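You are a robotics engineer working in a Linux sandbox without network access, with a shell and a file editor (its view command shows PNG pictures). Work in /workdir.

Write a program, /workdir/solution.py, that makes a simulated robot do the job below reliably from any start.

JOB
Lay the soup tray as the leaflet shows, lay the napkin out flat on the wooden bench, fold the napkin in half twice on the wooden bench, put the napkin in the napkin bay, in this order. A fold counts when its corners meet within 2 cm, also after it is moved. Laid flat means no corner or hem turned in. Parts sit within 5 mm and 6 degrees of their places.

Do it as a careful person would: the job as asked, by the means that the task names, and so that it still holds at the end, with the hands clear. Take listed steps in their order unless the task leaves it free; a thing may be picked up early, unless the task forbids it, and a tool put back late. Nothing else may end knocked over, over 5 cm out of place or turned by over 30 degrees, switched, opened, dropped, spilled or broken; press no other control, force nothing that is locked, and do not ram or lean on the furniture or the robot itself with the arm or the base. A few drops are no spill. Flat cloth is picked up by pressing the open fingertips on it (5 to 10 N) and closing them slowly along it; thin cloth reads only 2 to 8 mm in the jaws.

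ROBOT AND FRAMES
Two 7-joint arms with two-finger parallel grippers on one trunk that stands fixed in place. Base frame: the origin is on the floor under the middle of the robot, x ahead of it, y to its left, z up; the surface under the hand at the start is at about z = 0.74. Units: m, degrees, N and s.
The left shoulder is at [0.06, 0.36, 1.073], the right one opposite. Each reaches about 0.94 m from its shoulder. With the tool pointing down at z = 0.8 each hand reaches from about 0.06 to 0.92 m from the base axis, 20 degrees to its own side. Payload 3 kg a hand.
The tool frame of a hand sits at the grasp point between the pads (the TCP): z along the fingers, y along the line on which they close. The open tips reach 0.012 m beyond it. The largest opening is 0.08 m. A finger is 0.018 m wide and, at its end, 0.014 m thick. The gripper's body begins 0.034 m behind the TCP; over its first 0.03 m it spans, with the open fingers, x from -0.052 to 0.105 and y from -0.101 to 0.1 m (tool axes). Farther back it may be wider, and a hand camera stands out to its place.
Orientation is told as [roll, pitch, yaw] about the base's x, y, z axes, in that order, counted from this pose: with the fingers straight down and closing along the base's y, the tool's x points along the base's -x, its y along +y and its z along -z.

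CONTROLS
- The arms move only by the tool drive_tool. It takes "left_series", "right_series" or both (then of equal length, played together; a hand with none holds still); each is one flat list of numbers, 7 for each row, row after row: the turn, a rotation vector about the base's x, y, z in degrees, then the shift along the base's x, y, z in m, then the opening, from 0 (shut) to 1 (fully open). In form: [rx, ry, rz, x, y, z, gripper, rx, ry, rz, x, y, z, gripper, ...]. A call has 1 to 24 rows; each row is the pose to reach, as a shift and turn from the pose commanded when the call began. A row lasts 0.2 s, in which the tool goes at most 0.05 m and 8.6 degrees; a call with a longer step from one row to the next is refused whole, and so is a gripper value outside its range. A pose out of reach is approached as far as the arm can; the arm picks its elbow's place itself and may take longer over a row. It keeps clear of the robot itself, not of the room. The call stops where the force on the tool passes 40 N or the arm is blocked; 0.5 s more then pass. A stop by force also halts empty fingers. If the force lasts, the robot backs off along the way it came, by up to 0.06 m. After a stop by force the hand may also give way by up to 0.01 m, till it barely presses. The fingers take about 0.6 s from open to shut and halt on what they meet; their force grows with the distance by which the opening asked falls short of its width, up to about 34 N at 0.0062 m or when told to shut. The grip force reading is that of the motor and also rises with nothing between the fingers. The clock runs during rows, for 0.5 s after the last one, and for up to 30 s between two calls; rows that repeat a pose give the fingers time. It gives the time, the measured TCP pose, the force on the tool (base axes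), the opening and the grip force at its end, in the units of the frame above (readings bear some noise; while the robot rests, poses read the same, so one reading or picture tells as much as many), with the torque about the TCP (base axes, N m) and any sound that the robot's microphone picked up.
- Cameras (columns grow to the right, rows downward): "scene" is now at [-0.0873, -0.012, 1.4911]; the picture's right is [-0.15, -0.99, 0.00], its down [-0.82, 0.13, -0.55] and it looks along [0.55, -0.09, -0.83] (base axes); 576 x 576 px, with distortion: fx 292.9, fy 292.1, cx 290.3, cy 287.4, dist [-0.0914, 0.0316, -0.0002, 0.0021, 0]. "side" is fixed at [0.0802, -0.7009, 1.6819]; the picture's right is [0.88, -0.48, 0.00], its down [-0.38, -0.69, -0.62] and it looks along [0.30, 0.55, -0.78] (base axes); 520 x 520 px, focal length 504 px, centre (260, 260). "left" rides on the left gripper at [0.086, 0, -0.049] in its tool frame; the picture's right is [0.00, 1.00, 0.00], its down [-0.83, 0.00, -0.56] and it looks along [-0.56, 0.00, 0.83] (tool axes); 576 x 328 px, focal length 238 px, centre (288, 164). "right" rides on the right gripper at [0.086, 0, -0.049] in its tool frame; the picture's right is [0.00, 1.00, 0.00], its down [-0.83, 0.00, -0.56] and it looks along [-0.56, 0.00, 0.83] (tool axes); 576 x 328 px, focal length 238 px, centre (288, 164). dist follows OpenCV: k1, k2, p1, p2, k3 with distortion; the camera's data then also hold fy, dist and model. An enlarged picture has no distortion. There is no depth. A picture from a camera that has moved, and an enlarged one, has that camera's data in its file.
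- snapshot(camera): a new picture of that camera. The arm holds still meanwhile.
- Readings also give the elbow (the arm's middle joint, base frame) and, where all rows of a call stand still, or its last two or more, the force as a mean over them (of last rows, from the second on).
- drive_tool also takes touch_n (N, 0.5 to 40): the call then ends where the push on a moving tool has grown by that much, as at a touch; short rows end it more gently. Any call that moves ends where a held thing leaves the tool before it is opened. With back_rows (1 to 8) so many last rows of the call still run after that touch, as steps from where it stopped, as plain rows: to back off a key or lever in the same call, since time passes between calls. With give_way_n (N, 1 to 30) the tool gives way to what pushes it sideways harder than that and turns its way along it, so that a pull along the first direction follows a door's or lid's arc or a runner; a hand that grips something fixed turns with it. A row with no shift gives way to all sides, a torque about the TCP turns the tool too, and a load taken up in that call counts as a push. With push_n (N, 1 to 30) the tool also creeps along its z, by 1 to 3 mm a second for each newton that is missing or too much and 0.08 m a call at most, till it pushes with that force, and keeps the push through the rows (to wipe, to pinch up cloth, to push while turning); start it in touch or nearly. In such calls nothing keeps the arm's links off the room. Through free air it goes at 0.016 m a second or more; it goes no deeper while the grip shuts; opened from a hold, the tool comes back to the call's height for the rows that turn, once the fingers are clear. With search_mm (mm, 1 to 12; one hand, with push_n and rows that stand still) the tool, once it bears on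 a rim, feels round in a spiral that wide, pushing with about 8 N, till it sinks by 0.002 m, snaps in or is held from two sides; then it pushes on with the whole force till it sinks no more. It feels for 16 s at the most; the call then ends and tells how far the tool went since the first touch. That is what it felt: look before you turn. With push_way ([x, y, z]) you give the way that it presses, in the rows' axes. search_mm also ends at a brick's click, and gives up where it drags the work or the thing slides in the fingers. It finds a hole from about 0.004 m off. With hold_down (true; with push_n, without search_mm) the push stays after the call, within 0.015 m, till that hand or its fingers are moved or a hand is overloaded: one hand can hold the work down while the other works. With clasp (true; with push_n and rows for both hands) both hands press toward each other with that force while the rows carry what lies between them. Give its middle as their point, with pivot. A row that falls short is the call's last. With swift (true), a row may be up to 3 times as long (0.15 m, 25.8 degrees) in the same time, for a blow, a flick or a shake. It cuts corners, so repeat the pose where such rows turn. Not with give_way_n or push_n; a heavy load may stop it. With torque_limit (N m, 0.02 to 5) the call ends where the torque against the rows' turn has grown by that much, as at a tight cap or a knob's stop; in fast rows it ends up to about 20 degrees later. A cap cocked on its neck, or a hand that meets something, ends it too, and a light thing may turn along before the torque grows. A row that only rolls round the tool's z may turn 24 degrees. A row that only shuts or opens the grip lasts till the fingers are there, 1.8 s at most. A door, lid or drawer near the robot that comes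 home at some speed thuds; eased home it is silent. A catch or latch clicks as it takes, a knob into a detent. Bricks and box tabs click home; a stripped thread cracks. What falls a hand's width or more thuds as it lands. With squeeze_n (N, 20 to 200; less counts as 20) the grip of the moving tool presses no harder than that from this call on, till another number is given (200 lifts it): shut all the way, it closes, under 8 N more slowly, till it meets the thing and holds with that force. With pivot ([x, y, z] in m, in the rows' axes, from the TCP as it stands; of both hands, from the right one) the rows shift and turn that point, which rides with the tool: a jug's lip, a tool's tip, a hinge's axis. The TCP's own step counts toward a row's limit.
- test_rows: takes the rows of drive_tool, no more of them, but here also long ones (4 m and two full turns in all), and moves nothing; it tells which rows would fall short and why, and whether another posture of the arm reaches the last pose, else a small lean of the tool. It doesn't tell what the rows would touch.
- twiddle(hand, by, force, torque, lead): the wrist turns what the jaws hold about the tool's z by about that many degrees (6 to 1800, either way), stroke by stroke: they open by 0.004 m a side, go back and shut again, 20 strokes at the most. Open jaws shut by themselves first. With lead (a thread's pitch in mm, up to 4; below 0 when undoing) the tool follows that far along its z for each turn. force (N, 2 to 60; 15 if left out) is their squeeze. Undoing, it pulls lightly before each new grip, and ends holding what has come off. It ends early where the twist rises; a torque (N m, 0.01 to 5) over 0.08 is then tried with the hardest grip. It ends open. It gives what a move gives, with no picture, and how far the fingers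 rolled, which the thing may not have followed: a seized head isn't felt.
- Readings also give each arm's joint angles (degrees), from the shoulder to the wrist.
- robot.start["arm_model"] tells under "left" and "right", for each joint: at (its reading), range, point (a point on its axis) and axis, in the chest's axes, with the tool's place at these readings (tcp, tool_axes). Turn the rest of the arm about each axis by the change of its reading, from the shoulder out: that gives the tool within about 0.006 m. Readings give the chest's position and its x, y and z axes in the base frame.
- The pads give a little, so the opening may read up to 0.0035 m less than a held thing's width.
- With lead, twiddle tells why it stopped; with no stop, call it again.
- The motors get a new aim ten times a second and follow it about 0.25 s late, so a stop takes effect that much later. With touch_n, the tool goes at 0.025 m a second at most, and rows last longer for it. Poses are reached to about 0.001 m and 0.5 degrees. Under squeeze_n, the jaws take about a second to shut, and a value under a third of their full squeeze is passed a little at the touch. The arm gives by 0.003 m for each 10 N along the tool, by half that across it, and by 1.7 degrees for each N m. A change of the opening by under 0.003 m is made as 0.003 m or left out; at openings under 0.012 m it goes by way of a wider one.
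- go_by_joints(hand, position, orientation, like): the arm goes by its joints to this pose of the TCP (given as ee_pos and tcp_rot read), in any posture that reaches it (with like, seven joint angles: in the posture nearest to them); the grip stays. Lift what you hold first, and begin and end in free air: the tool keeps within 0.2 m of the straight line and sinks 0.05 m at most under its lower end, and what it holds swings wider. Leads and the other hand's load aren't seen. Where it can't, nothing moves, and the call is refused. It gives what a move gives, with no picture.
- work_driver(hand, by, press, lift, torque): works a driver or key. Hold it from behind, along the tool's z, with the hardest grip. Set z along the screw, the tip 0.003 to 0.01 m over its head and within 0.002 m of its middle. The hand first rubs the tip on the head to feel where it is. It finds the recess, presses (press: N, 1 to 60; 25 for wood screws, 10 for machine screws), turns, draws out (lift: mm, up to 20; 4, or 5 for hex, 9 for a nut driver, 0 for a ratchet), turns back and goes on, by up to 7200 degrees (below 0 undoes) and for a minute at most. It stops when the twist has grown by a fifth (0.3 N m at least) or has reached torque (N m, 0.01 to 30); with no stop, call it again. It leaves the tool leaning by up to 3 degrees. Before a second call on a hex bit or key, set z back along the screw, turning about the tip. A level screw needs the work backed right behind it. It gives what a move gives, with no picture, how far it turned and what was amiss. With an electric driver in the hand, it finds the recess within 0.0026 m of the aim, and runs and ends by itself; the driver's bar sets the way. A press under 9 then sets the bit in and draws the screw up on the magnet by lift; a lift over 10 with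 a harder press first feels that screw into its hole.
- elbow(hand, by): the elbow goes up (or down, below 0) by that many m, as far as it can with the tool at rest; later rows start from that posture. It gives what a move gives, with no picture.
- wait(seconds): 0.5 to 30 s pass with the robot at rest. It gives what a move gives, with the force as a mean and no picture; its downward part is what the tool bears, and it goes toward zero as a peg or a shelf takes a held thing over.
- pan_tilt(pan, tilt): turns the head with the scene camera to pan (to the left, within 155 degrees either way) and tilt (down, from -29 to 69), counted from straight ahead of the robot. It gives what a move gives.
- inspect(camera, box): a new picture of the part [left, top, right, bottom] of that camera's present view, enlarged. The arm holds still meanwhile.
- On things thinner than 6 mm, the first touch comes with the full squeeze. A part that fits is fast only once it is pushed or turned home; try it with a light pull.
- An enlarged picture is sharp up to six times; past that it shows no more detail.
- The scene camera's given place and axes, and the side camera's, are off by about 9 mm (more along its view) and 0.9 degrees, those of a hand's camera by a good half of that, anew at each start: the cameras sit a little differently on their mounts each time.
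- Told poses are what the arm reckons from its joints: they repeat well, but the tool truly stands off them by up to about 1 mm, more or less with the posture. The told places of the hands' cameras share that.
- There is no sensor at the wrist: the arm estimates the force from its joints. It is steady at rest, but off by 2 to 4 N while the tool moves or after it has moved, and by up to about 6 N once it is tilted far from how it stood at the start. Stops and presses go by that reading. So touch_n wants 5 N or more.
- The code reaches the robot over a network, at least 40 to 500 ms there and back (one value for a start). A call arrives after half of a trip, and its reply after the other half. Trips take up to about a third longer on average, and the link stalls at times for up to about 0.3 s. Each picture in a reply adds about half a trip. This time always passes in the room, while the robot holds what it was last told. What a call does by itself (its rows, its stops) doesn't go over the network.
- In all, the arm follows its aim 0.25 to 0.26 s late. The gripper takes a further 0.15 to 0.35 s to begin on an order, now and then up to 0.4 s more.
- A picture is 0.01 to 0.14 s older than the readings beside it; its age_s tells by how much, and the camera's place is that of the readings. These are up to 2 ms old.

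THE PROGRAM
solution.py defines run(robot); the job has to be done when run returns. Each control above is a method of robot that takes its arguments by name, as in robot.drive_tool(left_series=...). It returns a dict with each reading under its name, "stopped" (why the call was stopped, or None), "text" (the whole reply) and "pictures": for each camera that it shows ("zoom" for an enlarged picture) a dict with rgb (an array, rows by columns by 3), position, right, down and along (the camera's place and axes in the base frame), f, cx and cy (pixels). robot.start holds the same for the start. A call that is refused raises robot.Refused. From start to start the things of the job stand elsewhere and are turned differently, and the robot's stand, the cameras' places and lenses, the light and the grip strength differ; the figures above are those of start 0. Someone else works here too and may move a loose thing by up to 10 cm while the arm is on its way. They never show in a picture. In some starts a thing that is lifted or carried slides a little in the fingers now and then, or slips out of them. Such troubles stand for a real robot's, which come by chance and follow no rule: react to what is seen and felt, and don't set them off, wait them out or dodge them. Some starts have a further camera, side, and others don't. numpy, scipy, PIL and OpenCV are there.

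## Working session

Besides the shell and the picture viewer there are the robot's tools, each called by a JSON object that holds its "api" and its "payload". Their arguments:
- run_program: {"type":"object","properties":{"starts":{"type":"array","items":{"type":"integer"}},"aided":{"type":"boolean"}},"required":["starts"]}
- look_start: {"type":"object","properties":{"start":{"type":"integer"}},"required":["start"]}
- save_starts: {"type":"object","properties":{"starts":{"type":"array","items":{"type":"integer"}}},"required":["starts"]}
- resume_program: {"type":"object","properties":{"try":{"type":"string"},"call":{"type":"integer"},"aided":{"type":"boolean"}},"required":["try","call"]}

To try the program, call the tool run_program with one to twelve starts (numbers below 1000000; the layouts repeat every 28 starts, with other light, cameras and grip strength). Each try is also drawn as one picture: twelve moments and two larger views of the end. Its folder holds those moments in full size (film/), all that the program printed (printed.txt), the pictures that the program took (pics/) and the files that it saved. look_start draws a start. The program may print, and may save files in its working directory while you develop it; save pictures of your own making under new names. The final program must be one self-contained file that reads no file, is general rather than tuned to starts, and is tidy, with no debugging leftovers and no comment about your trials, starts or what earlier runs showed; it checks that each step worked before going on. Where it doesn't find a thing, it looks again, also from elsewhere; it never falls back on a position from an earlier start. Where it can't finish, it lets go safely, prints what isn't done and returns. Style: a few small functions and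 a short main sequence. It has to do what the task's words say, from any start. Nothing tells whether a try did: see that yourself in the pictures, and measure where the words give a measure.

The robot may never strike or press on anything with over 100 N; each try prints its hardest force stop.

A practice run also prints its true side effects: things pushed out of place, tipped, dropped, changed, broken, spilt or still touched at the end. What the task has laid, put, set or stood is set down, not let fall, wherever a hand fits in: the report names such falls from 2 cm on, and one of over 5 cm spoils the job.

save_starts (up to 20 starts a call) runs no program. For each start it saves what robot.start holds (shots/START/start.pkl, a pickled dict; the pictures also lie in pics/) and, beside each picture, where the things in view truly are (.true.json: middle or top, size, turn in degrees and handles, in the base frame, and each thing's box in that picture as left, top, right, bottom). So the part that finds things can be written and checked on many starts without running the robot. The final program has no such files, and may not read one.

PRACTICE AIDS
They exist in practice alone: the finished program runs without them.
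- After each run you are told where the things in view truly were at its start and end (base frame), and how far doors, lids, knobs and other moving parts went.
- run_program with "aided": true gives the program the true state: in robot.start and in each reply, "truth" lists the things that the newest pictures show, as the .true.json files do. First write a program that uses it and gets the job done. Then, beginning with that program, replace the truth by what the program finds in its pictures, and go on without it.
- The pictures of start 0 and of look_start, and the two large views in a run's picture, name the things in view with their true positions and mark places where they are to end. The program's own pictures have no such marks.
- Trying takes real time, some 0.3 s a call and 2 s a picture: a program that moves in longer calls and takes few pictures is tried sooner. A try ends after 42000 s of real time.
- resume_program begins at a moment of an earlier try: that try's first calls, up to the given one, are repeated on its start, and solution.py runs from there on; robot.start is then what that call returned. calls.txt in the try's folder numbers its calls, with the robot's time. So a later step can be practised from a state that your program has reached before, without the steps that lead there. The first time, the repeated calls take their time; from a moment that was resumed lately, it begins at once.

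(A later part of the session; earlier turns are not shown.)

```bash
cd /workdir; sed -n 1,22p part_083/80_holding.py; grep -n "def set_down" -A16 part_083/80_holding.py; grep -n "def lay_by_two" -A24 part_083/82_spreading.py; python tools/seq.py 083 | cut -c1-900
```

```text
# ---------------------------------------------------------------- handling the napkin

# The fingers, opened by GAPE, gather a pleat that is PLEAT wide, FOOT from the hem and INSET from the corner.
GAPE, PLEAT, FOOT, INSET = 0.046, 0.038, 0.019, 0.011
PUSH, FIRM_PUSH = 9, 16
DROP = SIDE - PLEAT - FOOT
HANG = DROP + 0.035
STANDBY = (np.array([0.38, -0.18, 1.03]), tool(60))


def fingertips(xy, z, rotation, way=0, tilt=0):
    """The pose with the fingertips z above this place of the bench and the hand leant by tilt towards way."""
    rotation = turn(at(towards(way + 90), 0), tilt) @ rotation
    return at(xy, BENCH + z) - 0.012 * rotation[:, 2], rotation


class Hold:
    """Both hands at a hem, half a span from its middle. line runs from right to left hand, way out over the hem."""

    def __init__(self, middle, line, side, half):
238:def set_down(arms, end):
239-    """Set the held hem down with its foot outwards, step back with the inner fingers, and draw the pleat flat with the outer ones."""
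240-    way, outward = [(-0.008, 0.032, -20), (0, 0.022, -20), (0, 0.011, -20), (0, 0.007, 5)], towards(end.way)
241-    stopped = arms.go(*(end.poses(*step) for step in way), step=0.02, hold=1)
242-    require(not stopped and holding(arms) == list(HANDS), "the napkin could not be set down")
243-    press(arms, HANDS)
244-    work_fingers(arms, HANDS, 0.036, -outward)
245-    level = {hand: (arms.pose(hand)[0] + at(0.001 * outward, -0.002), rotation) for hand, (_, rotation) in end.poses().items()}
246-    arms.go(level, rows=3, hold=3, push_n=FIRM_PUSH)
247-    work_fingers(arms, HANDS, 0.078, outward, FIRM_PUSH)
248-    note_snap(arms, "opened", end)  # DEV
85:def lay_by_two(bench, squares, hold, corners):
86-    """Lift the napkin by its hem and draw it out on the bench. Returns where that hem lies now."""
87-    arms, end = bench.arms, plan_lay(bench.relief(), squares, hold, corners)
88-    if len(corners) == 2 and hold.half > 0.125:
89-        hover(bench, hold.wider(-0.025).astride(0.08), GAPE)
90-        hold = aim_at_corners(bench, hold)
91-        end = hold.to(end.middle, end.line)
92-    else:
93-        hover(bench, hold.astride(0.045), GAPE)
94-    take(arms, hold, towards(hold.way))
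95-    carry(arms, hold, end, -SWEEP, HANG)
96-    end = draw_taut(arms, end, -SWEEP)
97-    slope = [(0.015 - SWEEP, DROP - 0.005)] + [(-0.015 - 1.05 * (z - 0.02), z) for z in np.linspace(DROP - 0.02, 0.05, 4)]
98-    require(not arms.go(*(end.poses(*step) for step in slope), step=0.035), "the napkin could not be drawn out")
99-    set_down(arms, end)
100-    return end
101-
102-
103-def plan_kite(bench):
104-    """The place and the way to which one hand best draws the napkin, so that both can then take a hem beside its head."""
105-    def cost(kite):
106-        head, way = kite
107-        right, left = head - 0.28 * towards(way + np.array([20, -20])).T
108-        hems = [Hold.between(right, head, 0.03), Hold.between(head, left, 0.03)]
109-        return sum(min(hold_effort(relief, hem), 20) for hem in hems) + effort(relief, {"left": fingertips(head, 0.01, tool(way - 90))})
start0 v74:0.35 1H v75:0.39 2H(sc0.12 L52 s-1 w133 c0 v76:0.40 2H(sc0.05 L101 s-1 w118 c0 v77:0.39 2H(sc0.08 L22 s-1 w119 c0 v78:0.43 2H(sc0.09 L90 s-1 w156 c0 v79:0.62 2H(sc0.11 L99 s1 w206 c1 v80:0.88 2H(sc0.44 L53 s-1 w276 c2 v83:0.99 2H(sc0.41 L51 s1 w263 c2 v86:0.97 2H(sc0.44 L54 s-1 w282 c2 v89:1.01 **S0 t=875 [300,296,293,306,424,421] v90:0.53 **S1 t=919 [33,285,12,305,305,286] v92:0.27 **S2 t=960 [30,23,12,6,11,31] v97:0.21 **S3 t=1015 [6,8,10,7,11,11] !the napkin did not come to lie w v100:0.20 1H v101:0.35 1H v102:0.25 1H v103:0.29 1H v104:0.33 1H v105:0.34 1H v106:0.32 1H v107:0.28 2H(sc0.05 L29 s1 w151 c0 v108:0.54 2H(sc0.24 L34 s-1 w144 c1 v109:0.57 2H(sc0.14 L-3 s-1 w192 c0 v110:0.87 2H(sc0.19 L75 s-1 w255 c1 v111:0.95 2H(sc0.42 L42 s1 w275 c2 v114:0.98 **S0 t=1518 [294,291,294,283,422,398] v115:0.52 **S1 t=1563 [285,27,298,18,309,274] v117:0.27 **S2 t=1604 [36,30,14,17,15,
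start1 v87:0.28 1H v88:0.36 2H(sc0.19 L74 s-1 w220 c1 v89:0.56 2H(sc0.21 L24 s-1 w117 c1 v90:0.65 2H(sc0.35 L29 s-1 w256 c1 v91:0.98 2H(sc0.43 L60 s1 w270 c2 v94:0.94 2H(sc0.44 L19 s-1 w281 c2 v97:0.98 2H(sc0.43 L60 s1 w275 c2 v100:0.94 2H(sc0.45 L20 s-1 w284 c2 v103:1.00 **S0 t=969 [299,299,299,301,423,423] v104:0.53 **S1 t=1019 [304,5,299,8,301,302] v106:0.26 **S2 t=1064 [9,5,4,8,9,2] v111:0.26 **S3 t=1125 [3,5,6,5,8,4] v117:0.25 1H !miss v118:0.25 1H !miss v119:0.25 1H !carry v121:0.16 1H !carry v126:0.15 1H !get v131:0.15 1H !get v136:0.15 1H !carry v141:0.21 1H !get v146:0.21 1H !get v151:0.21 1H !get v156:0.21 1H !get v161:0.21 1H !get v166:0.21 1H !get v171:0.21 1H !get v176:0.21 1H !get v181:0.21 1H !get v186:0.21 1H !get v191:0.21 1H !get v196:0.21 1H !get v201:0.21 1H !get v206:0.21 1H !get v211:0.21 1H !get v216:0.21 1H !get v221:0.21 1H !get v226:0.21 1H !get v231:0.21 1H !ge
start3 v62:0.37 1H !carry v66:0.16 1H v67:0.48 2H(sc0.14 L64 s-1 w194 c0 v68:0.81 2H(sc0.20 L12 s1 w255 c2 v71:0.99 **S0 t=550 [299,298,301,302,422,426] v72:0.51 **S1 t=597 [303,5,298,6,304,297] v74:0.25 **S2 t=637 [6,3,14,13,4,14] v79:0.21 **S3 t=693 [5,3,11,9,4,11] !the napkin did not come to lie w v82:0.20 1H v83:0.46 2H(sc0.17 L81 s-1 w231 c1 v84:0.60 2H(sc0.33 L88 s1 w278 c2 v87:0.97 2H(sc0.41 L70 s-1 w262 c2 v90:0.94 2H(sc0.41 L67 s1 w271 c2 v93:0.99 **S0 t=945 [304,297,302,291,421,423] v94:0.50 **S1 t=991 [304,5,300,3,302,302] v96:0.26 **S2 t=1034 [34,5,34,44,32,40] v101:0.26 **S3 t=1089 [7,16,8,18,16,16] v107:0.25 1H v108:0.38 2H(sc0.17 L33 s1 w152 c0 v109:0.74 2H(sc0.36 L59 s-1 w265 c2 v112:0.99 2H(sc0.36 L71 s1 w257 c2 v115:0.98 2H(sc0.32 L70 s-1 w251 c1 v116:1.00 **S0 t=1355 [296,303,303,301,430,421] v117:0.51 **S1 t=1406 [287,29,302,9,303,286] v119:0.26 **S2 t=1447 [27,26,21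,
start5 v64:0.34 1H !get v65:0.34 1H v66:0.31 1H v67:0.24 1H v68:0.28 2H(sc0.08 L49 s1 w119 c0 v69:0.33 2H(sc0.08 L56 s1 w183 c0 v70:0.54 2H(sc0.15 L10 s-1 w179 c1 v71:0.48 2H(sc0.08 L19 s1 w190 c0 v72:0.59 2H(sc0.10 L64 s-1 w123 c1 v73:0.51 2H(sc0.23 L8 s-1 w151 c1 v74:0.73 2H(sc0.08 L85 s-1 w152 c1 v75:0.69 2H(sc0.12 L17 s-1 w219 c0 v76:0.75 2H(sc0.11 L-7 s-1 w140 c1 v77:0.72 2H(sc0.09 L90 s-1 w145 c1 v78:0.70 1H v79:0.45 2H(sc0.24 L23 s-1 w150 c1 v80:0.62 2H(sc0.29 L12 s-1 w220 c1 v81:0.92 2H(sc0.10 L55 s-1 w246 c1 v82:0.98 2H(sc0.14 L57 s-1 w266 c1 v83:0.98 2H(sc0.16 L61 s1 w275 c2 v86:1.00 2H(sc0.44 L39 s-1 w278 c2 v88:0.99 2H(sc0.44 L38 s-1 w276 c2 !the napkin could not be drawn ou v95:0.00
start7 v54:0.28 1H v55:0.30 2H(sc0.15 L12 s-1 w117 c1 v56:0.40 2H(sc0.15 L-5 s1 w213 c0 v57:0.71 2H(sc0.42 L65 s-1 w256 c2 v60:0.97 2H(sc0.43 L50 s1 w265 c2 v62:0.98 **S0 t=678 [287,287,302,296,426,402] v63:0.53 **S1 t=736 [25,288,6,299,304,283] v65:0.26 **S2 t=787 [24,20,3,3,5,21] v70:0.25 **S3 t=856 [23,19,2,7,6,20] v76:0.24 1H !get v77:0.24 1H !get v78:0.24 1H !get v79:0.24 1H !get v80:0.24 1H !get v81:0.24 1H !get v82:0.24 1H !get v83:0.24 1H !get v84:0.24 1H !get v85:0.24 1H !get v86:0.24 1H !get v87:0.24 1H !get v88:0.24 1H !get v89:0.24 1H !get v90:0.24 1H !get v91:0.24 1H !get v92:0.24 1H !get v93:0.24 1H !get v94:0.24 1H !get v95:0.24 1H !get v96:0.24 1H !get v97:0.24 1H !get v98:0.24 1H !get v99:0.24 1H !get v100:0.24 1H !get v101:0.24 1H !get v102:0.24 1H !get v103:0.24 1H !get v104:0.24 1H !get v105:0.24 1H !get v106:0.24 1H !get v107:0.24 1H !get v108:0.24 1H !get v109:0.24 
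start11 v62:0.37 1H v63:0.33 1H v64:0.39 1H v65:0.35 1H v66:0.34 1H v67:0.29 1H v68:0.34 1H v69:0.43 1H v70:0.37 1H v71:0.30 1H v72:0.28 1H v73:0.33 1H v74:0.36 1H v75:0.41 1H v76:0.37 2H(sc0.05 L43 s-1 w184 c1 v77:0.64 2H(sc0.04 L73 s1 w179 c0 v82:0.89 2H(sc0.32 L66 s-1 w255 c1 !the napkin could not be drawn ou v85:0.27 1H v86:0.29 1H v87:0.28 1H v88:0.36 1H v89:0.34 1H v90:0.26 1H v91:0.34 1H v92:0.30 1H v93:0.33 1H v94:0.26 1H v95:0.28 1H v96:0.33 1H v97:0.31 1H v98:0.26 1H v99:0.35 1H v100:0.28 1H v101:0.25 1H v102:0.23 1H v103:0.24 1H v104:0.30 1H v105:0.25 1H v106:0.28 1H v107:0.27 1H v108:0.18 1H v109:0.23 1H v110:0.38 1H v111:0.30
start12 v79:0.27 1H v80:0.38 2H(sc0.17 L19 s-1 w149 c0 v81:0.40 2H(sc0.12 L85 s-1 w132 c1 v82:0.63 2H(sc0.38 L4 s-1 w267 c2 v85:0.94 2H(sc0.32 L48 s1 w229 c1 v86:0.94 2H(sc0.44 L37 s-1 w282 c2 v89:1.00 2H(sc0.43 L51 s1 w270 c2 v90:0.99 **S0 t=815 [289,287,295,291,426,395] v91:0.53 **S1 t=863 [297,8,303,8,305,295] v93:0.26 **S2 t=906 [8,4,16,14,7,16] v98:0.23 **S3 t=973 [10,2,17,10,10,15] v104:0.22 1H !get v105:0.19 1H !get v106:0.21 1H !get v107:0.22 1H !get v108:0.22 1H !get v109:0.22 1H !get v110:0.21 1H !get v111:0.21 1H !get v112:0.22 1H !get v113:0.21 1H !get v114:0.22 1H !get v115:0.22 1H !get v116:0.22 1H !get
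start13 v102:0.34 1H v103:0.54 2H(sc0.36 L32 s1 w230 c2 v104:0.76 2H(sc0.05 L82 s1 w219 c1 v105:0.83 2H(sc0.16 L57 s-1 w217 c0 v106:0.88 2H(sc0.11 L80 s-1 w226 c1 v107:0.84 2H(sc0.10 L10 s-1 w202 c0 !down v109:0.83 1H v110:0.45 2H(sc0.04 L41 s1 w118 c0 v111:0.45 1H v112:0.34 2H(sc0.21 L75 s-1 w136 c1 !miss v113:0.34 2H(sc0.16 L75 s-1 w120 c1 v114:0.32 1H v115:0.36 2H(sc0.04 L53 s-1 w133 c1 !miss v116:0.36 1H v117:0.58 2H(sc0.24 L12 s-1 w154 c1 !the napkin could not be drawn ou v119:0.38 1H v120:0.41 2H(sc0.04 L47 s-1 w117 c0 v125:0.38 1H v126:0.35 2H(sc0.14 L57 s-1 w172 c0 v127:0.66 2H(sc0.16 L18 s1 w241 c1 v128:0.69 2H(sc0.24 L53 s-1 w218 c0 v129:0.93 2H(sc0.18 L80 s1 w232 c0 v130:0.94 2H(sc0.37 L81 s-1 w259 c2 v133:0.96 2H(sc0.18 L82 s-1 w261 c1 v134:0.90 2H(sc0.22 L81 s1 w275 c1 v135:0.93 2H(sc0.28 L66 s-1 w209 c1 v136:0.93
start15 v69:0.28 1H v70:0.28 1H v71:0.55 2H(sc0.18 L84 s1 w249 c1 v72:0.98 2H(sc0.42 L59 s-1 w270 c2 v74:0.98 2H(sc0.43 L62 s-1 w269 c2 v77:1.02 **S0 t=633 [303,304,304,306,430,431] v78:0.53 **S1 t=683 [9,306,5,304,302,308] v80:0.26 **S2 t=728 [7,11,8,3,6,5] v85:0.21 **S3 t=788 [2,5,6,5,3,5] !the napkin did not come to lie w v88:0.20 1H !miss v89:0.19 1H v90:0.28 1H v91:0.31 2H(sc0.14 L38 s-1 w124 c0 v92:0.30 2H(sc0.11 L65 s1 w118 c0 v93:0.41 2H(sc0.05 L61 s1 w140 c0 v94:0.45 1H v95:0.41 2H(sc0.05 L8 s1 w121 c0 v96:0.45 1H v97:0.40 2H(sc0.18 L24 s1 w159 c1 v98:0.54 2H(sc0.05 L68 s1 w176 c0 v99:0.68 2H(sc0.06 L59 s1 w171 c1 v100:0.65 2H(sc0.06 L62 s1 w213 c1 v101:0.91 2H(sc0.40 L59 s-1 w271 c2 v104:1.01 **S0 t=1477 [304,300,302,296,424,426] v105:0.53 **S1 t=1530 [304,5,302,12,299,307] v107:0.26 **S2 t=1575 [8,5,5,9,8,4] v112:0.26 **S3 t=1632 [8,5,8,4,10,9]
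start20 v44:0.31 1H v45:0.55 2H(sc0.41 L5 s-1 w261 c2 !miss v48:0.54 2H(sc0.31 L1 s-1 w241 c1 !miss v49:0.60 2H(sc0.42 L9 s-1 w271 c2 v52:1.02 **S0 t=441 [306,296,302,307,431,425] v53:0.53 **S1 t=492 [9,298,4,307,306,299] v55:0.27 **S2 t=537 [6,8,8,5,6,10] v60:0.23 **S3 t=603 [3,3,5,4,4,6] DONE  v65:0.23 1H !miss v66:0.23 1H v67:0.46 2H(sc0.29 L52 s-1 w194 c1 !miss v68:0.45 2H(sc0.28 L51 s-1 w189 c1 v69:0.81 2H(sc0.43 L9 s-1 w278 c2 v72:1.01 **S0 t=834 [303,300,304,288,421,424] v73:0.52 **S1 t=885 [302,9,289,21,306,286] v75:0.26 **S2 t=931 [23,20,24,20,16,18] v80:0.23 **S3 t=998 [9,8,16,4,15,11] v82:0.23 **S3 t=1018 [9,5,15,5,13,12] DONE  v87:0.22 1H !miss v88:0.22 1H v89:0.33 2H(sc0.17 L28 s1 w159 c0 v90:0.51 2H(sc0.19 L75 s-1 w207 c1 v91:0.72 2H(sc0.40 L12 s-1 w251 c2 v94:0.96 2H(sc0.43 L49 s1 w267 c2 v97:0.99 **S0 t=1340 [301,303,296,291,431,411] v98:0.52 **S1 t=1393 [9,302,19,292,311
start21 v66:0.28 1H v67:0.44 1H v68:0.20 1H v69:0.28 2H(sc0.09 L41 s1 w133 c0 v70:0.34 1H v71:0.30 2H(sc0.23 L55 s-1 w187 c1 v72:0.48 2H(sc0.20 L0 s-1 w200 c0 v73:0.76 2H(sc0.29 L7 s-1 w252 c2 v76:0.95 2H(sc0.25 L73 s1 w240 c1 v77:0.82 2H(sc0.33 L69 s-1 w259 c1 v78:0.96 2H(sc0.43 L71 s1 w271 c2 v81:0.88 2H(sc0.42 L72 s-1 w281 c2 v84:0.95 2H(sc0.41 L61 s1 w266 c2 v87:0.88 2H(sc0.41 L74 s-1 w280 c2 v90:0.98 2H(sc0.41 L60 s1 w271 c2 v93:0.92 2H(sc0.41 L73 s-1 w279 c2 v96:0.99 **S0 t=1206 [303,301,290,298,425,418] v97:0.51 **S1 t=1265 [5,302,15,298,301,299] v99:0.26 **S2 t=1305 [24,24,15,20,14,10] v104:0.17 **S3 t=1366 [21,22,19,34,17,26] !the napkin did not come to lie w v109:0.17 1H v110:0.27 1H !miss v111:0.26 1H v112:0.31 1H v113:0.42 1H v114:0.29 1H v115:0.39 1H v116:0.38 2H(sc0.19 L77 s-1 w130 c1 v117:0.41 2H(sc0.16 L11 s-1 w187 c1 !down v118:0.73 2H(sc0.16 L58 s-1 w229 c0 v119:0.78 2H
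start22 v64:0.34 1H v65:0.39 2H(sc0.15 L3 s-1 w133 c0 v66:0.79 2H(sc0.42 L15 s-1 w264 c2 v69:0.96 2H(sc0.43 L57 s1 w277 c2 v70:0.97 2H(sc0.42 L56 s1 w273 c2 v73:0.94 2H(sc0.41 L70 s-1 w270 c2 v76:0.98 2H(sc0.44 L59 s1 w274 c2 v79:1.00 **S0 t=751 [300,303,294,286,434,402] v80:0.52 **S1 t=804 [299,10,291,24,309,281] v82:0.26 **S2 t=849 [25,9,20,20,17,20] v87:0.25 **S3 t=912 [16,8,10,17,10,4] v93:0.24 1H !miss v94:0.25 1H !carry v99:0.23 1H !carry v104:0.20 1H !carry v105:0.17 1H !carry v110:0.17 1H v111:0.21 1H v112:0.34 2H(sc0.14 L51 s-1 w117 c0 v113:0.46 2H(sc0.13 L2 s-1 w152 c1 v114:0.50 2H(sc0.24 L4 s-1 w168 c1 v115:0.79 2H(sc0.19 L3 s1 w147 c1 !down v116:0.59 1H v117:0.36 2H(sc0.15 L33 s1 w127 c0 v118:0.40 2H(sc0.06 L44 s1 w124 c0 v119:0.39 1H v120:0.36 2H(sc0.04 L64 s-1 w117 c0 v121:0.43 1H v122:0.25 1H v123:0.26 2H(sc0.10 L22 s1 w129 c0 !miss v124:0.25 1H v125:0.27 1H v126:0.26 2H(s
```

```bash
cd /workdir; cat part/25_arms.py; cat dev/hooks.py | head -120
```

```text
# ---------------------------------------------------------------- the arms

SHOULDER = {"left": np.array([0.06, 0.36, 1.073]), "right": np.array([0.06, -0.36, 1.073])}
LENS, SIGHT = np.array([0.086, 0.0, -0.049]), unit(np.array([-0.56, 0.0, 0.83]))
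FULLY_OPEN = 0.08


def box(low, high, pitch=0.012):
    return np.array(list(itertools.product(*(np.linspace(a, b, int((b - a) / pitch) + 2) for a, b in zip(low, high)))))


BODY = np.vstack([box((-0.021, -0.102, -0.036), (0.021, 0.102, -0.035)), box((-0.02, -0.1, -0.105), (0.02, 0.1, -0.06), 0.04),
                  box((-0.053, -0.017, -0.08), (-0.03, 0.017, -0.035), 0.02), box((0.07, -0.016, -0.07), (0.104, 0.016, -0.042), 0.02),
                  box((-0.045, -0.045, -0.15), (0.045, 0.045, -0.11), 0.05), box((-0.08, -0.08, -0.24), (0.08, 0.08, -0.17), 0.08)])
FINGER = np.vstack([box((-0.009, 0, -0.008), (0.009, 0.014, 0.012), 0.007), box((-0.01, 0.008, -0.035), (0.01, 0.026, -0.024), 0.01)])


def fingers(opening):
    return [(FINGER + [0, opening / 2, 0]) * [1, side, 1] for side in (-1, 1)]


def hand_points(opening):
    return np.vstack([BODY, *fingers(opening)])


def yaw_and_lean(hand, position, rotation):
    """The tool's yaw, taken within the range of the arm's last joint, that range's middle, and the tool's lean."""
    lean = swing(-UP, rotation[:, 2])
    middle = heading(position - 0.2 * rotation[:, 2] - SHOULDER[hand]) + (45 if hand == "right" else -45)
    yaw = middle + (heading(-(lean.T @ rotation)[:, 0]) - middle + 180) % 360 - 180
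    return yaw, middle, Rot.from_matrix(lean).as_rotvec()


def stretch(hand, position, rotation):
    """How near the elbow is to fully bent or fully straight: 0 is easy, from 1 on the pose is out of reach."""
    wrist = position - 0.207 * rotation[:, 2] - SHOULDER[hand]
    along = wrist @ rotation[:, 2]
    span = np.hypot(along, np.linalg.norm(wrist - along * rotation[:, 2]) - 0.088)
    return max(0, (0.29 - span) / 0.06, (span - 0.64) / 0.065)


def strain(hand, position, rotation):
    """The same for the elbow and the last joint together."""
    yaw, middle, _ = yaw_and_lean(hand, position, rotation)
    return max(stretch(hand, position, rotation), (abs(yaw - middle) - 100) / 45)


def eased(hand, position, rotation):
    """The pose, leant towards or away from the shoulder as far as it takes to bring it well within reach."""
    across = np.cross(UP, position - SHOULDER[hand])
    for lean in sorted(range(-40, 41, 2), key=abs):
        if stretch(hand, position, turn(across, lean) @ rotation) < 0.75:
            return position, turn(across, lean) @ rotation
    return position, rotation


def between(hand, start, end, shares):
    """Poses on the way from start to end, turning the way round that the last joint allows."""
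    (yaw0, _, lean0), (yaw1, _, lean1) = yaw_and_lean(hand, *start[:2]), yaw_and_lean(hand, *end[:2])
    return [(start[0] + s * (end[0] - start[0]),
             Rot.from_rotvec(lean0 + s * (lean1 - lean0)).as_matrix() @ tool(yaw0 + s * (yaw1 - yaw0))) for s in shares]


def viewpoint(target, span, yaw, slant):
    """The tool's pose from which its camera looks at target, slant degrees off straight down."""
    rotation = tool(yaw, 34 - slant)
    return target - rotation @ (span * SIGHT + LENS), rotation


def as_rows(origin, way):
    """The numbers for drive_tool that lead from the origin's pose through these (position, rotation, opening)."""
    return [float(value) for position, rotation, opening in way for value in (
        *Rot.from_matrix(rotation @ origin[1].T).as_rotvec(degrees=True), *(position - origin[0]), np.clip(opening / FULLY_OPEN, 0, 1))]


class Arms:
    """The robot, its latest readings and what has been learnt of its hand cameras."""

    def __init__(self, robot):
        self.robot, self.state, self.misses = robot, dict(robot.start), 0
        self.opening = {hand: FULLY_OPEN for hand in HANDS}
        self.mount = {hand: np.zeros(6) for hand in HANDS}
        self.wood = {hand: np.array([0.22, 0.35]) for hand in HANDS}

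    def pose(self, hand):
        rotation = Rot.from_euler("xyz", self.state[hand + "_tcp_rot"], degrees=True).as_matrix() @ DOWN
        return np.array(self.state[hand + "_ee_pos"]), rotation

    def width(self, hand):
        return self.state[hand + "_gripper_width"]

    def path(self, goals, step, rows):
        """Rows of (position, rotation, opening) for each hand; None in a goal keeps what was before."""
        now = {hand: (*self.pose(hand), self.opening[hand]) for hand in goals[0]}
        path = {hand: [] for hand in now}
        for goal in goals:
            ends = {hand: tuple(a if b is None else b for a, b in itertools.zip_longest(now[hand], goal[hand])) for hand in now}
            count = rows
            for hand in now:
                sweep = [Rot.from_matrix(r) for _, r in between(hand, now[hand], ends[hand], np.linspace(0, 1, 7))]
                degrees = 6 * max(np.degrees((a.inv() * b).magnitude()) for a, b in zip(sweep, sweep[1:]))
                count = max(count, int(degrees / 8) + 1, int(np.linalg.norm(ends[hand][0] - now[hand][0]) / step) + 1)
            shares = np.arange(1, count + 1) / count
            for hand in now:
                openings = now[hand][2] + shares * (ends[hand][2] - now[hand][2])
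                path[hand] += [(*p, o) for p, o in zip(between(hand, now[hand], ends[hand], shares), openings)]
            now = ends
        return path

    def go(self, *goals, step=0.045, rows=1, hold=0, **options):
        """Drive through the goals, each {hand: (position, rotation, opening)}. Returns why it stopped, or None."""
        path = {hand: way + way[-1:] * hold for hand, way in self.path(goals, step, rows).items()}
        origin = {hand: self.pose(hand) for hand in path}
        for first in range(0, len(next(iter(path.values()))), 24):
            series = {}
            for hand, way in path.items():
                part = way[first:first + 24]
                series[hand + "_series"] = as_rows(origin[hand], part)
                origin[hand], self.opening[hand] = part[-1][:2], part[-1][2]
            self.state.update(self.robot.drive_tool(**series, **options))
            note_move(self, path, origin, options)  # DEV
            if self.state["stopped"]:
                return self.state["stopped"]
            if "push_n" not in options and not all(self.is_at(hand, *origin[hand]) for hand in path):
                return "fell short"
        return None

    def shut(self, hands):
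        """Shut the fingers till they grip with their full force."""
        for _ in range(4):
            if not self.go({hand: (None, None, 0.0) for hand in hands}, hold=2) and all(
                    self.state[hand + "_grip_force"] > 15 for hand in hands):
                return

    def is_at(self, hand, position, rotation):
        here, turned = self.pose(hand)
        return np.linalg.norm(here - position) < 0.008 and Rot.from_matrix(turned @ rotation.T).magnitude() < 0.06

    def repose(self, hand, position, rotation):
        """Go by the joints, through free air, into the arm's natural posture for this pose."""
        yaw, middle, _ = yaw_and_lean(hand, position, rotation)
        side = 1 if hand == "right" else -1
        like = [side * (middle - side * 45), 10, 0, 125, 0, 45, side * (middle - yaw) - 45]
        try:
            self.state.update(self.robot.go_by_joints(
                hand=hand, position=position.tolist(), like=[float(joint) for joint in like],
                orientation=Rot.from_matrix(rotation @ DOWN).as_euler("xyz", degrees=True).tolist()))
            note("repose", hand, position, self.state[hand + "_joint angles"])  # DEV
        except self.robot.Refused:
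            note("repose refused", hand, position)  # DEV
            return False
        return self.is_at(hand, position, rotation)

    def look(self, hand, part=None):
        """A picture by this hand's camera, or an enlarged part of one, with its own fingers masked out."""
        reply = self.robot.snapshot(camera=hand) if part is None else self.robot.inspect(camera=hand, box=part)
        view = View(reply["pictures"][hand if part is None else "zoom"], self.mount[hand], self.wood[hand])
        position, rotation = self.pose(hand)
        for finger in fingers(self.width(hand)):
            view.free &= ~view.cover(finger @ rotation.T + position, 7)
        note_view(self, hand, reply, view)  # DEV
        return view


# ---- dev hooks
import time as _time, pickle as _pickle, os as _os
np.set_printoptions(suppress=True, precision=4, linewidth=200)
_KIND={'straw bowl stand':'stand','clay soup bowl':'bowl','soup bowl lid':'lid','sauce dish':'dish','cork coaster':'coaster','red clay tumbler':'tumbler','salt shaker':'shaker'}
_D={'log':None,'truth':[],'n':0,'t0':_time.time(),'sim':0,'calls':0}
def _fmt(x):
    if isinstance(x,(float,np.floating)): return '%.4g'%x
    if isinstance(x,(tuple,list)): return '('+' '.join(_fmt(y) for y in x)+')'
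    if isinstance(x,np.ndarray): return '['+' '.join(_fmt(y) for y in np.round(x.astype(float),4).ravel())+']'
    return str(x)
def note(*a):
    line=' '.join(_fmt(x) for x in a)
    if _os.environ.get('OFFLINE'):
        if _os.environ['OFFLINE']=='1': print(line)
        return
    if _D['log'] is None: _D['log']=open('log.txt','a')
    _D['log'].write(line+'\n'); _D['log'].flush()
def note_move(arms,path,origin,options):
    s=arms.state; _D['sim']=s['time_s']
    note('  go t=%.1f r=%d'%(s['time_s'],_time.time()-_D['t0']),s['stopped'] or '',options or '',*[(h[0],np.array(s[h+'_ee_pos']),np.array(s[h+'_tcp_rot']),'err',round(1000*np.linalg.norm(s[h+'_ee_pos']-origin[h][0]),1),np.array(s[h+'_contact_force']),s[h+'_gripper_width'],s[h+'_grip_force']) for h in path])
def note_view(arms,hand,reply,view):
    _D['n']+=1; _D['truth']=reply.get('truth') or []
    note('  view',_D['n'],hand,np.array(arms.state[hand+'_joint angles']))
    pic=dict(view.picture); pic['rgb']=cv2.imencode('.png',pic['rgb'])[1]
    pic.update(tcp=arms.pose(hand),width=arms.width(hand),mount=arms.mount[hand],wood=arms.wood[hand],truth=_D['truth'],hand=hand)
    _pickle.dump(pic,open('view%03d.pkl'%_D['n'],'wb'))
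def _true(piece):
    T=[t for t in _D['truth'] if _KIND.get(t['name'])==piece.kind]
    if not T: return ''
    t=min(T,key=lambda t:distance(t['centre'],piece.middle))
    return 'true err %s tilt %s'%(_fmt(((piece.middle-t['centre'])*1000).round(1)),t['tilt'])
def note_piece(tag,piece,before=None):
    note(' ',tag,piece.kind,piece.middle,'tilt %.1f m %.2f c %.2f'%(piece.tilt(),piece.match,getattr(piece,'colour',-1)),'' if before is None else ('moved',((piece.middle-before.middle)*1000).round(1)),_true(piece))
def note_tray(tag,tray,quality,mount=None):
    T=[t for t in _D['truth'] if t['name']=='soup tray']
    note(' ',tag,tray,'q %.2f'%quality,'' if mount is None else np.r_[np.degrees(mount[:3]),mount[3:]*1000].round(2),T and (T[0]['centre'],T[0]['yaw']))
def note_leaflet(L):
    T=[t for t in _D['truth'] if 'leaflet' in t['name']]
    note('  leaflet',L,T and L-np.r_[T[0]['centre'][:2]-.0965*towards(T[0]['yaw']+90),T[0]['yaw']+90])
def note_held(arms,held,seen):
    s=seen.within(*arms.pose('right')); T=[t for t in _D['truth'] if _KIND.get(t['name'])==held.kind]
    p,R=arms.pose('right')
    tr=T and ((min((np.array(t['centre']) for t in T),key=lambda c:distance(c,seen.middle))-p)@R-held.middle)*1000
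    note('  held',held.kind,'seen-model',((s.middle-held.middle)*1000).round(1),'turn %.1f m %.2f'%(angle(s.axis,held.axis),seen.match),'true-model',tr if len(T)==0 else tr.round(1))
def _nap():
    T=[t for t in _D['truth'] if t['name']=='napkin']
    if not T: return 'napkin unseen'
    K=np.array(T[0]['own_corners']); _D['K']=K
    d=[int(round(1000*np.linalg.norm(K[i]-K[j]))) for i,j in ((0,1),(1,2),(2,3),(3,0),(0,2),(1,3))]
    return 'NAP open %.2f top %.3f d %s K %s'%(T[0]['lies_open'],T[0]['top_z'],d,(K*1000).round().astype(int).tolist())
def note_sheet(sheet):
    note(' sheet v%d share %.3f whole %d'%(_D['n'],sheet.share,sheet.whole),sheet.middle,_nap())
def note_cloth(arms,tag):
    if not _D.get('watch'): return note(' ',tag,[arms.width(h) for h in HANDS])
    r=arms.robot.snapshot(camera='scene'); _D['truth']=r.get('truth') or []
    note(' ',tag,[arms.width(h) for h in HANDS],_nap())
def _snap(arms,tag,cams):
    _D['k']=_D.get('k',0)+1
    for c in cams:
        r=arms.robot.snapshot(camera=c); cv2.imwrite('s%03d_%s_%s.jpg'%(_D['k'],tag.replace(' ','_'),c[0]),r['pictures'][c]['rgb'][...,::-1])
def _off(hold):
    K=_D['K']; out=[]
    for h,c in hold.corners().items():
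        k=K[np.argsort(np.linalg.norm(K[:,:2]-c,axis=1))[:2]]
        out.append([(int(1000*(q[:2]-c)@towards(hold.way)),int(1000*(q[:2]-c)@towards(hold.line)),int(1000*(q[2]-BENCH))) for q in k if distance(q,c)<0.1])
    return out
def note_snap(arms,tag,end=None,cams=HANDS):
    if _D.get('watch') and tag in _D.get('snaps',()): _snap(arms,tag,cams)
    if tag in ('low','down') and tag not in _D.get('snaps',()): return
    note_cloth(arms,tag)
    if end is not None and 'K' in _D and _D.get('watch'): note('  OFF',_off(end))
def note_corners(hold,corners):
    _nap(); K=_D.get('K')
    note('  corners',*[None if c is None else ('moved',((c-e)*1000).round(0),'err',None if K is None else ((c-K[np.linalg.norm(K[:,:2]-c,axis=1).argmin(),:2])*1000).round(0)) for c,e in zip(corners,hold.corners().values())])
def note_fold(n):
    note('STAGE',n,'t=%d'%_D['sim'],_nap())
def note_strip(bench,end):
    if not _D.get('watch'): return
    arms=bench.arms
    arms.go({h:(at(arms.pose(h)[0],BENCH+0.06),) for h in HANDS})
    arms.go(end.wider(-0.025).astride(0.07),hold=1)
    for h in HANDS: bench.look(h)
    note('STRIPVIEWS',_D['n']-1,_D['n'],str(end),_nap())
def note_quarter(bench,corners):
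    pass
def enough_lays():
    _D['flats']=_D.get('flats',0)+1; note('FLAT',_D['flats'])
    return _D['flats']>=_D.get('want',1) or _D['sim']>_D.get('limit',1e9)-130

def note_step(bench,name):
    note('STEP',name,'t=%d'%_D['sim'])
    if name.startswith('lay the tray'): _pickle.dump(dict(tray=bench.tray,leaflet=bench.leaflet,front=bench.front,left=bench.left,mount=bench.arms.mount,wood=bench.arms.wood),open('bench.pkl','wb'))
def note_ears(corners,gaps):
    _nap(); K=_D.get('K')
    note('EARS v%d'%_D['n'],[(round(1000*g,1),None if K is None else int(1000*np.linalg.norm(K[:,:2]-c,axis=1).min())) for c,g in zip(corners,gaps)])
```

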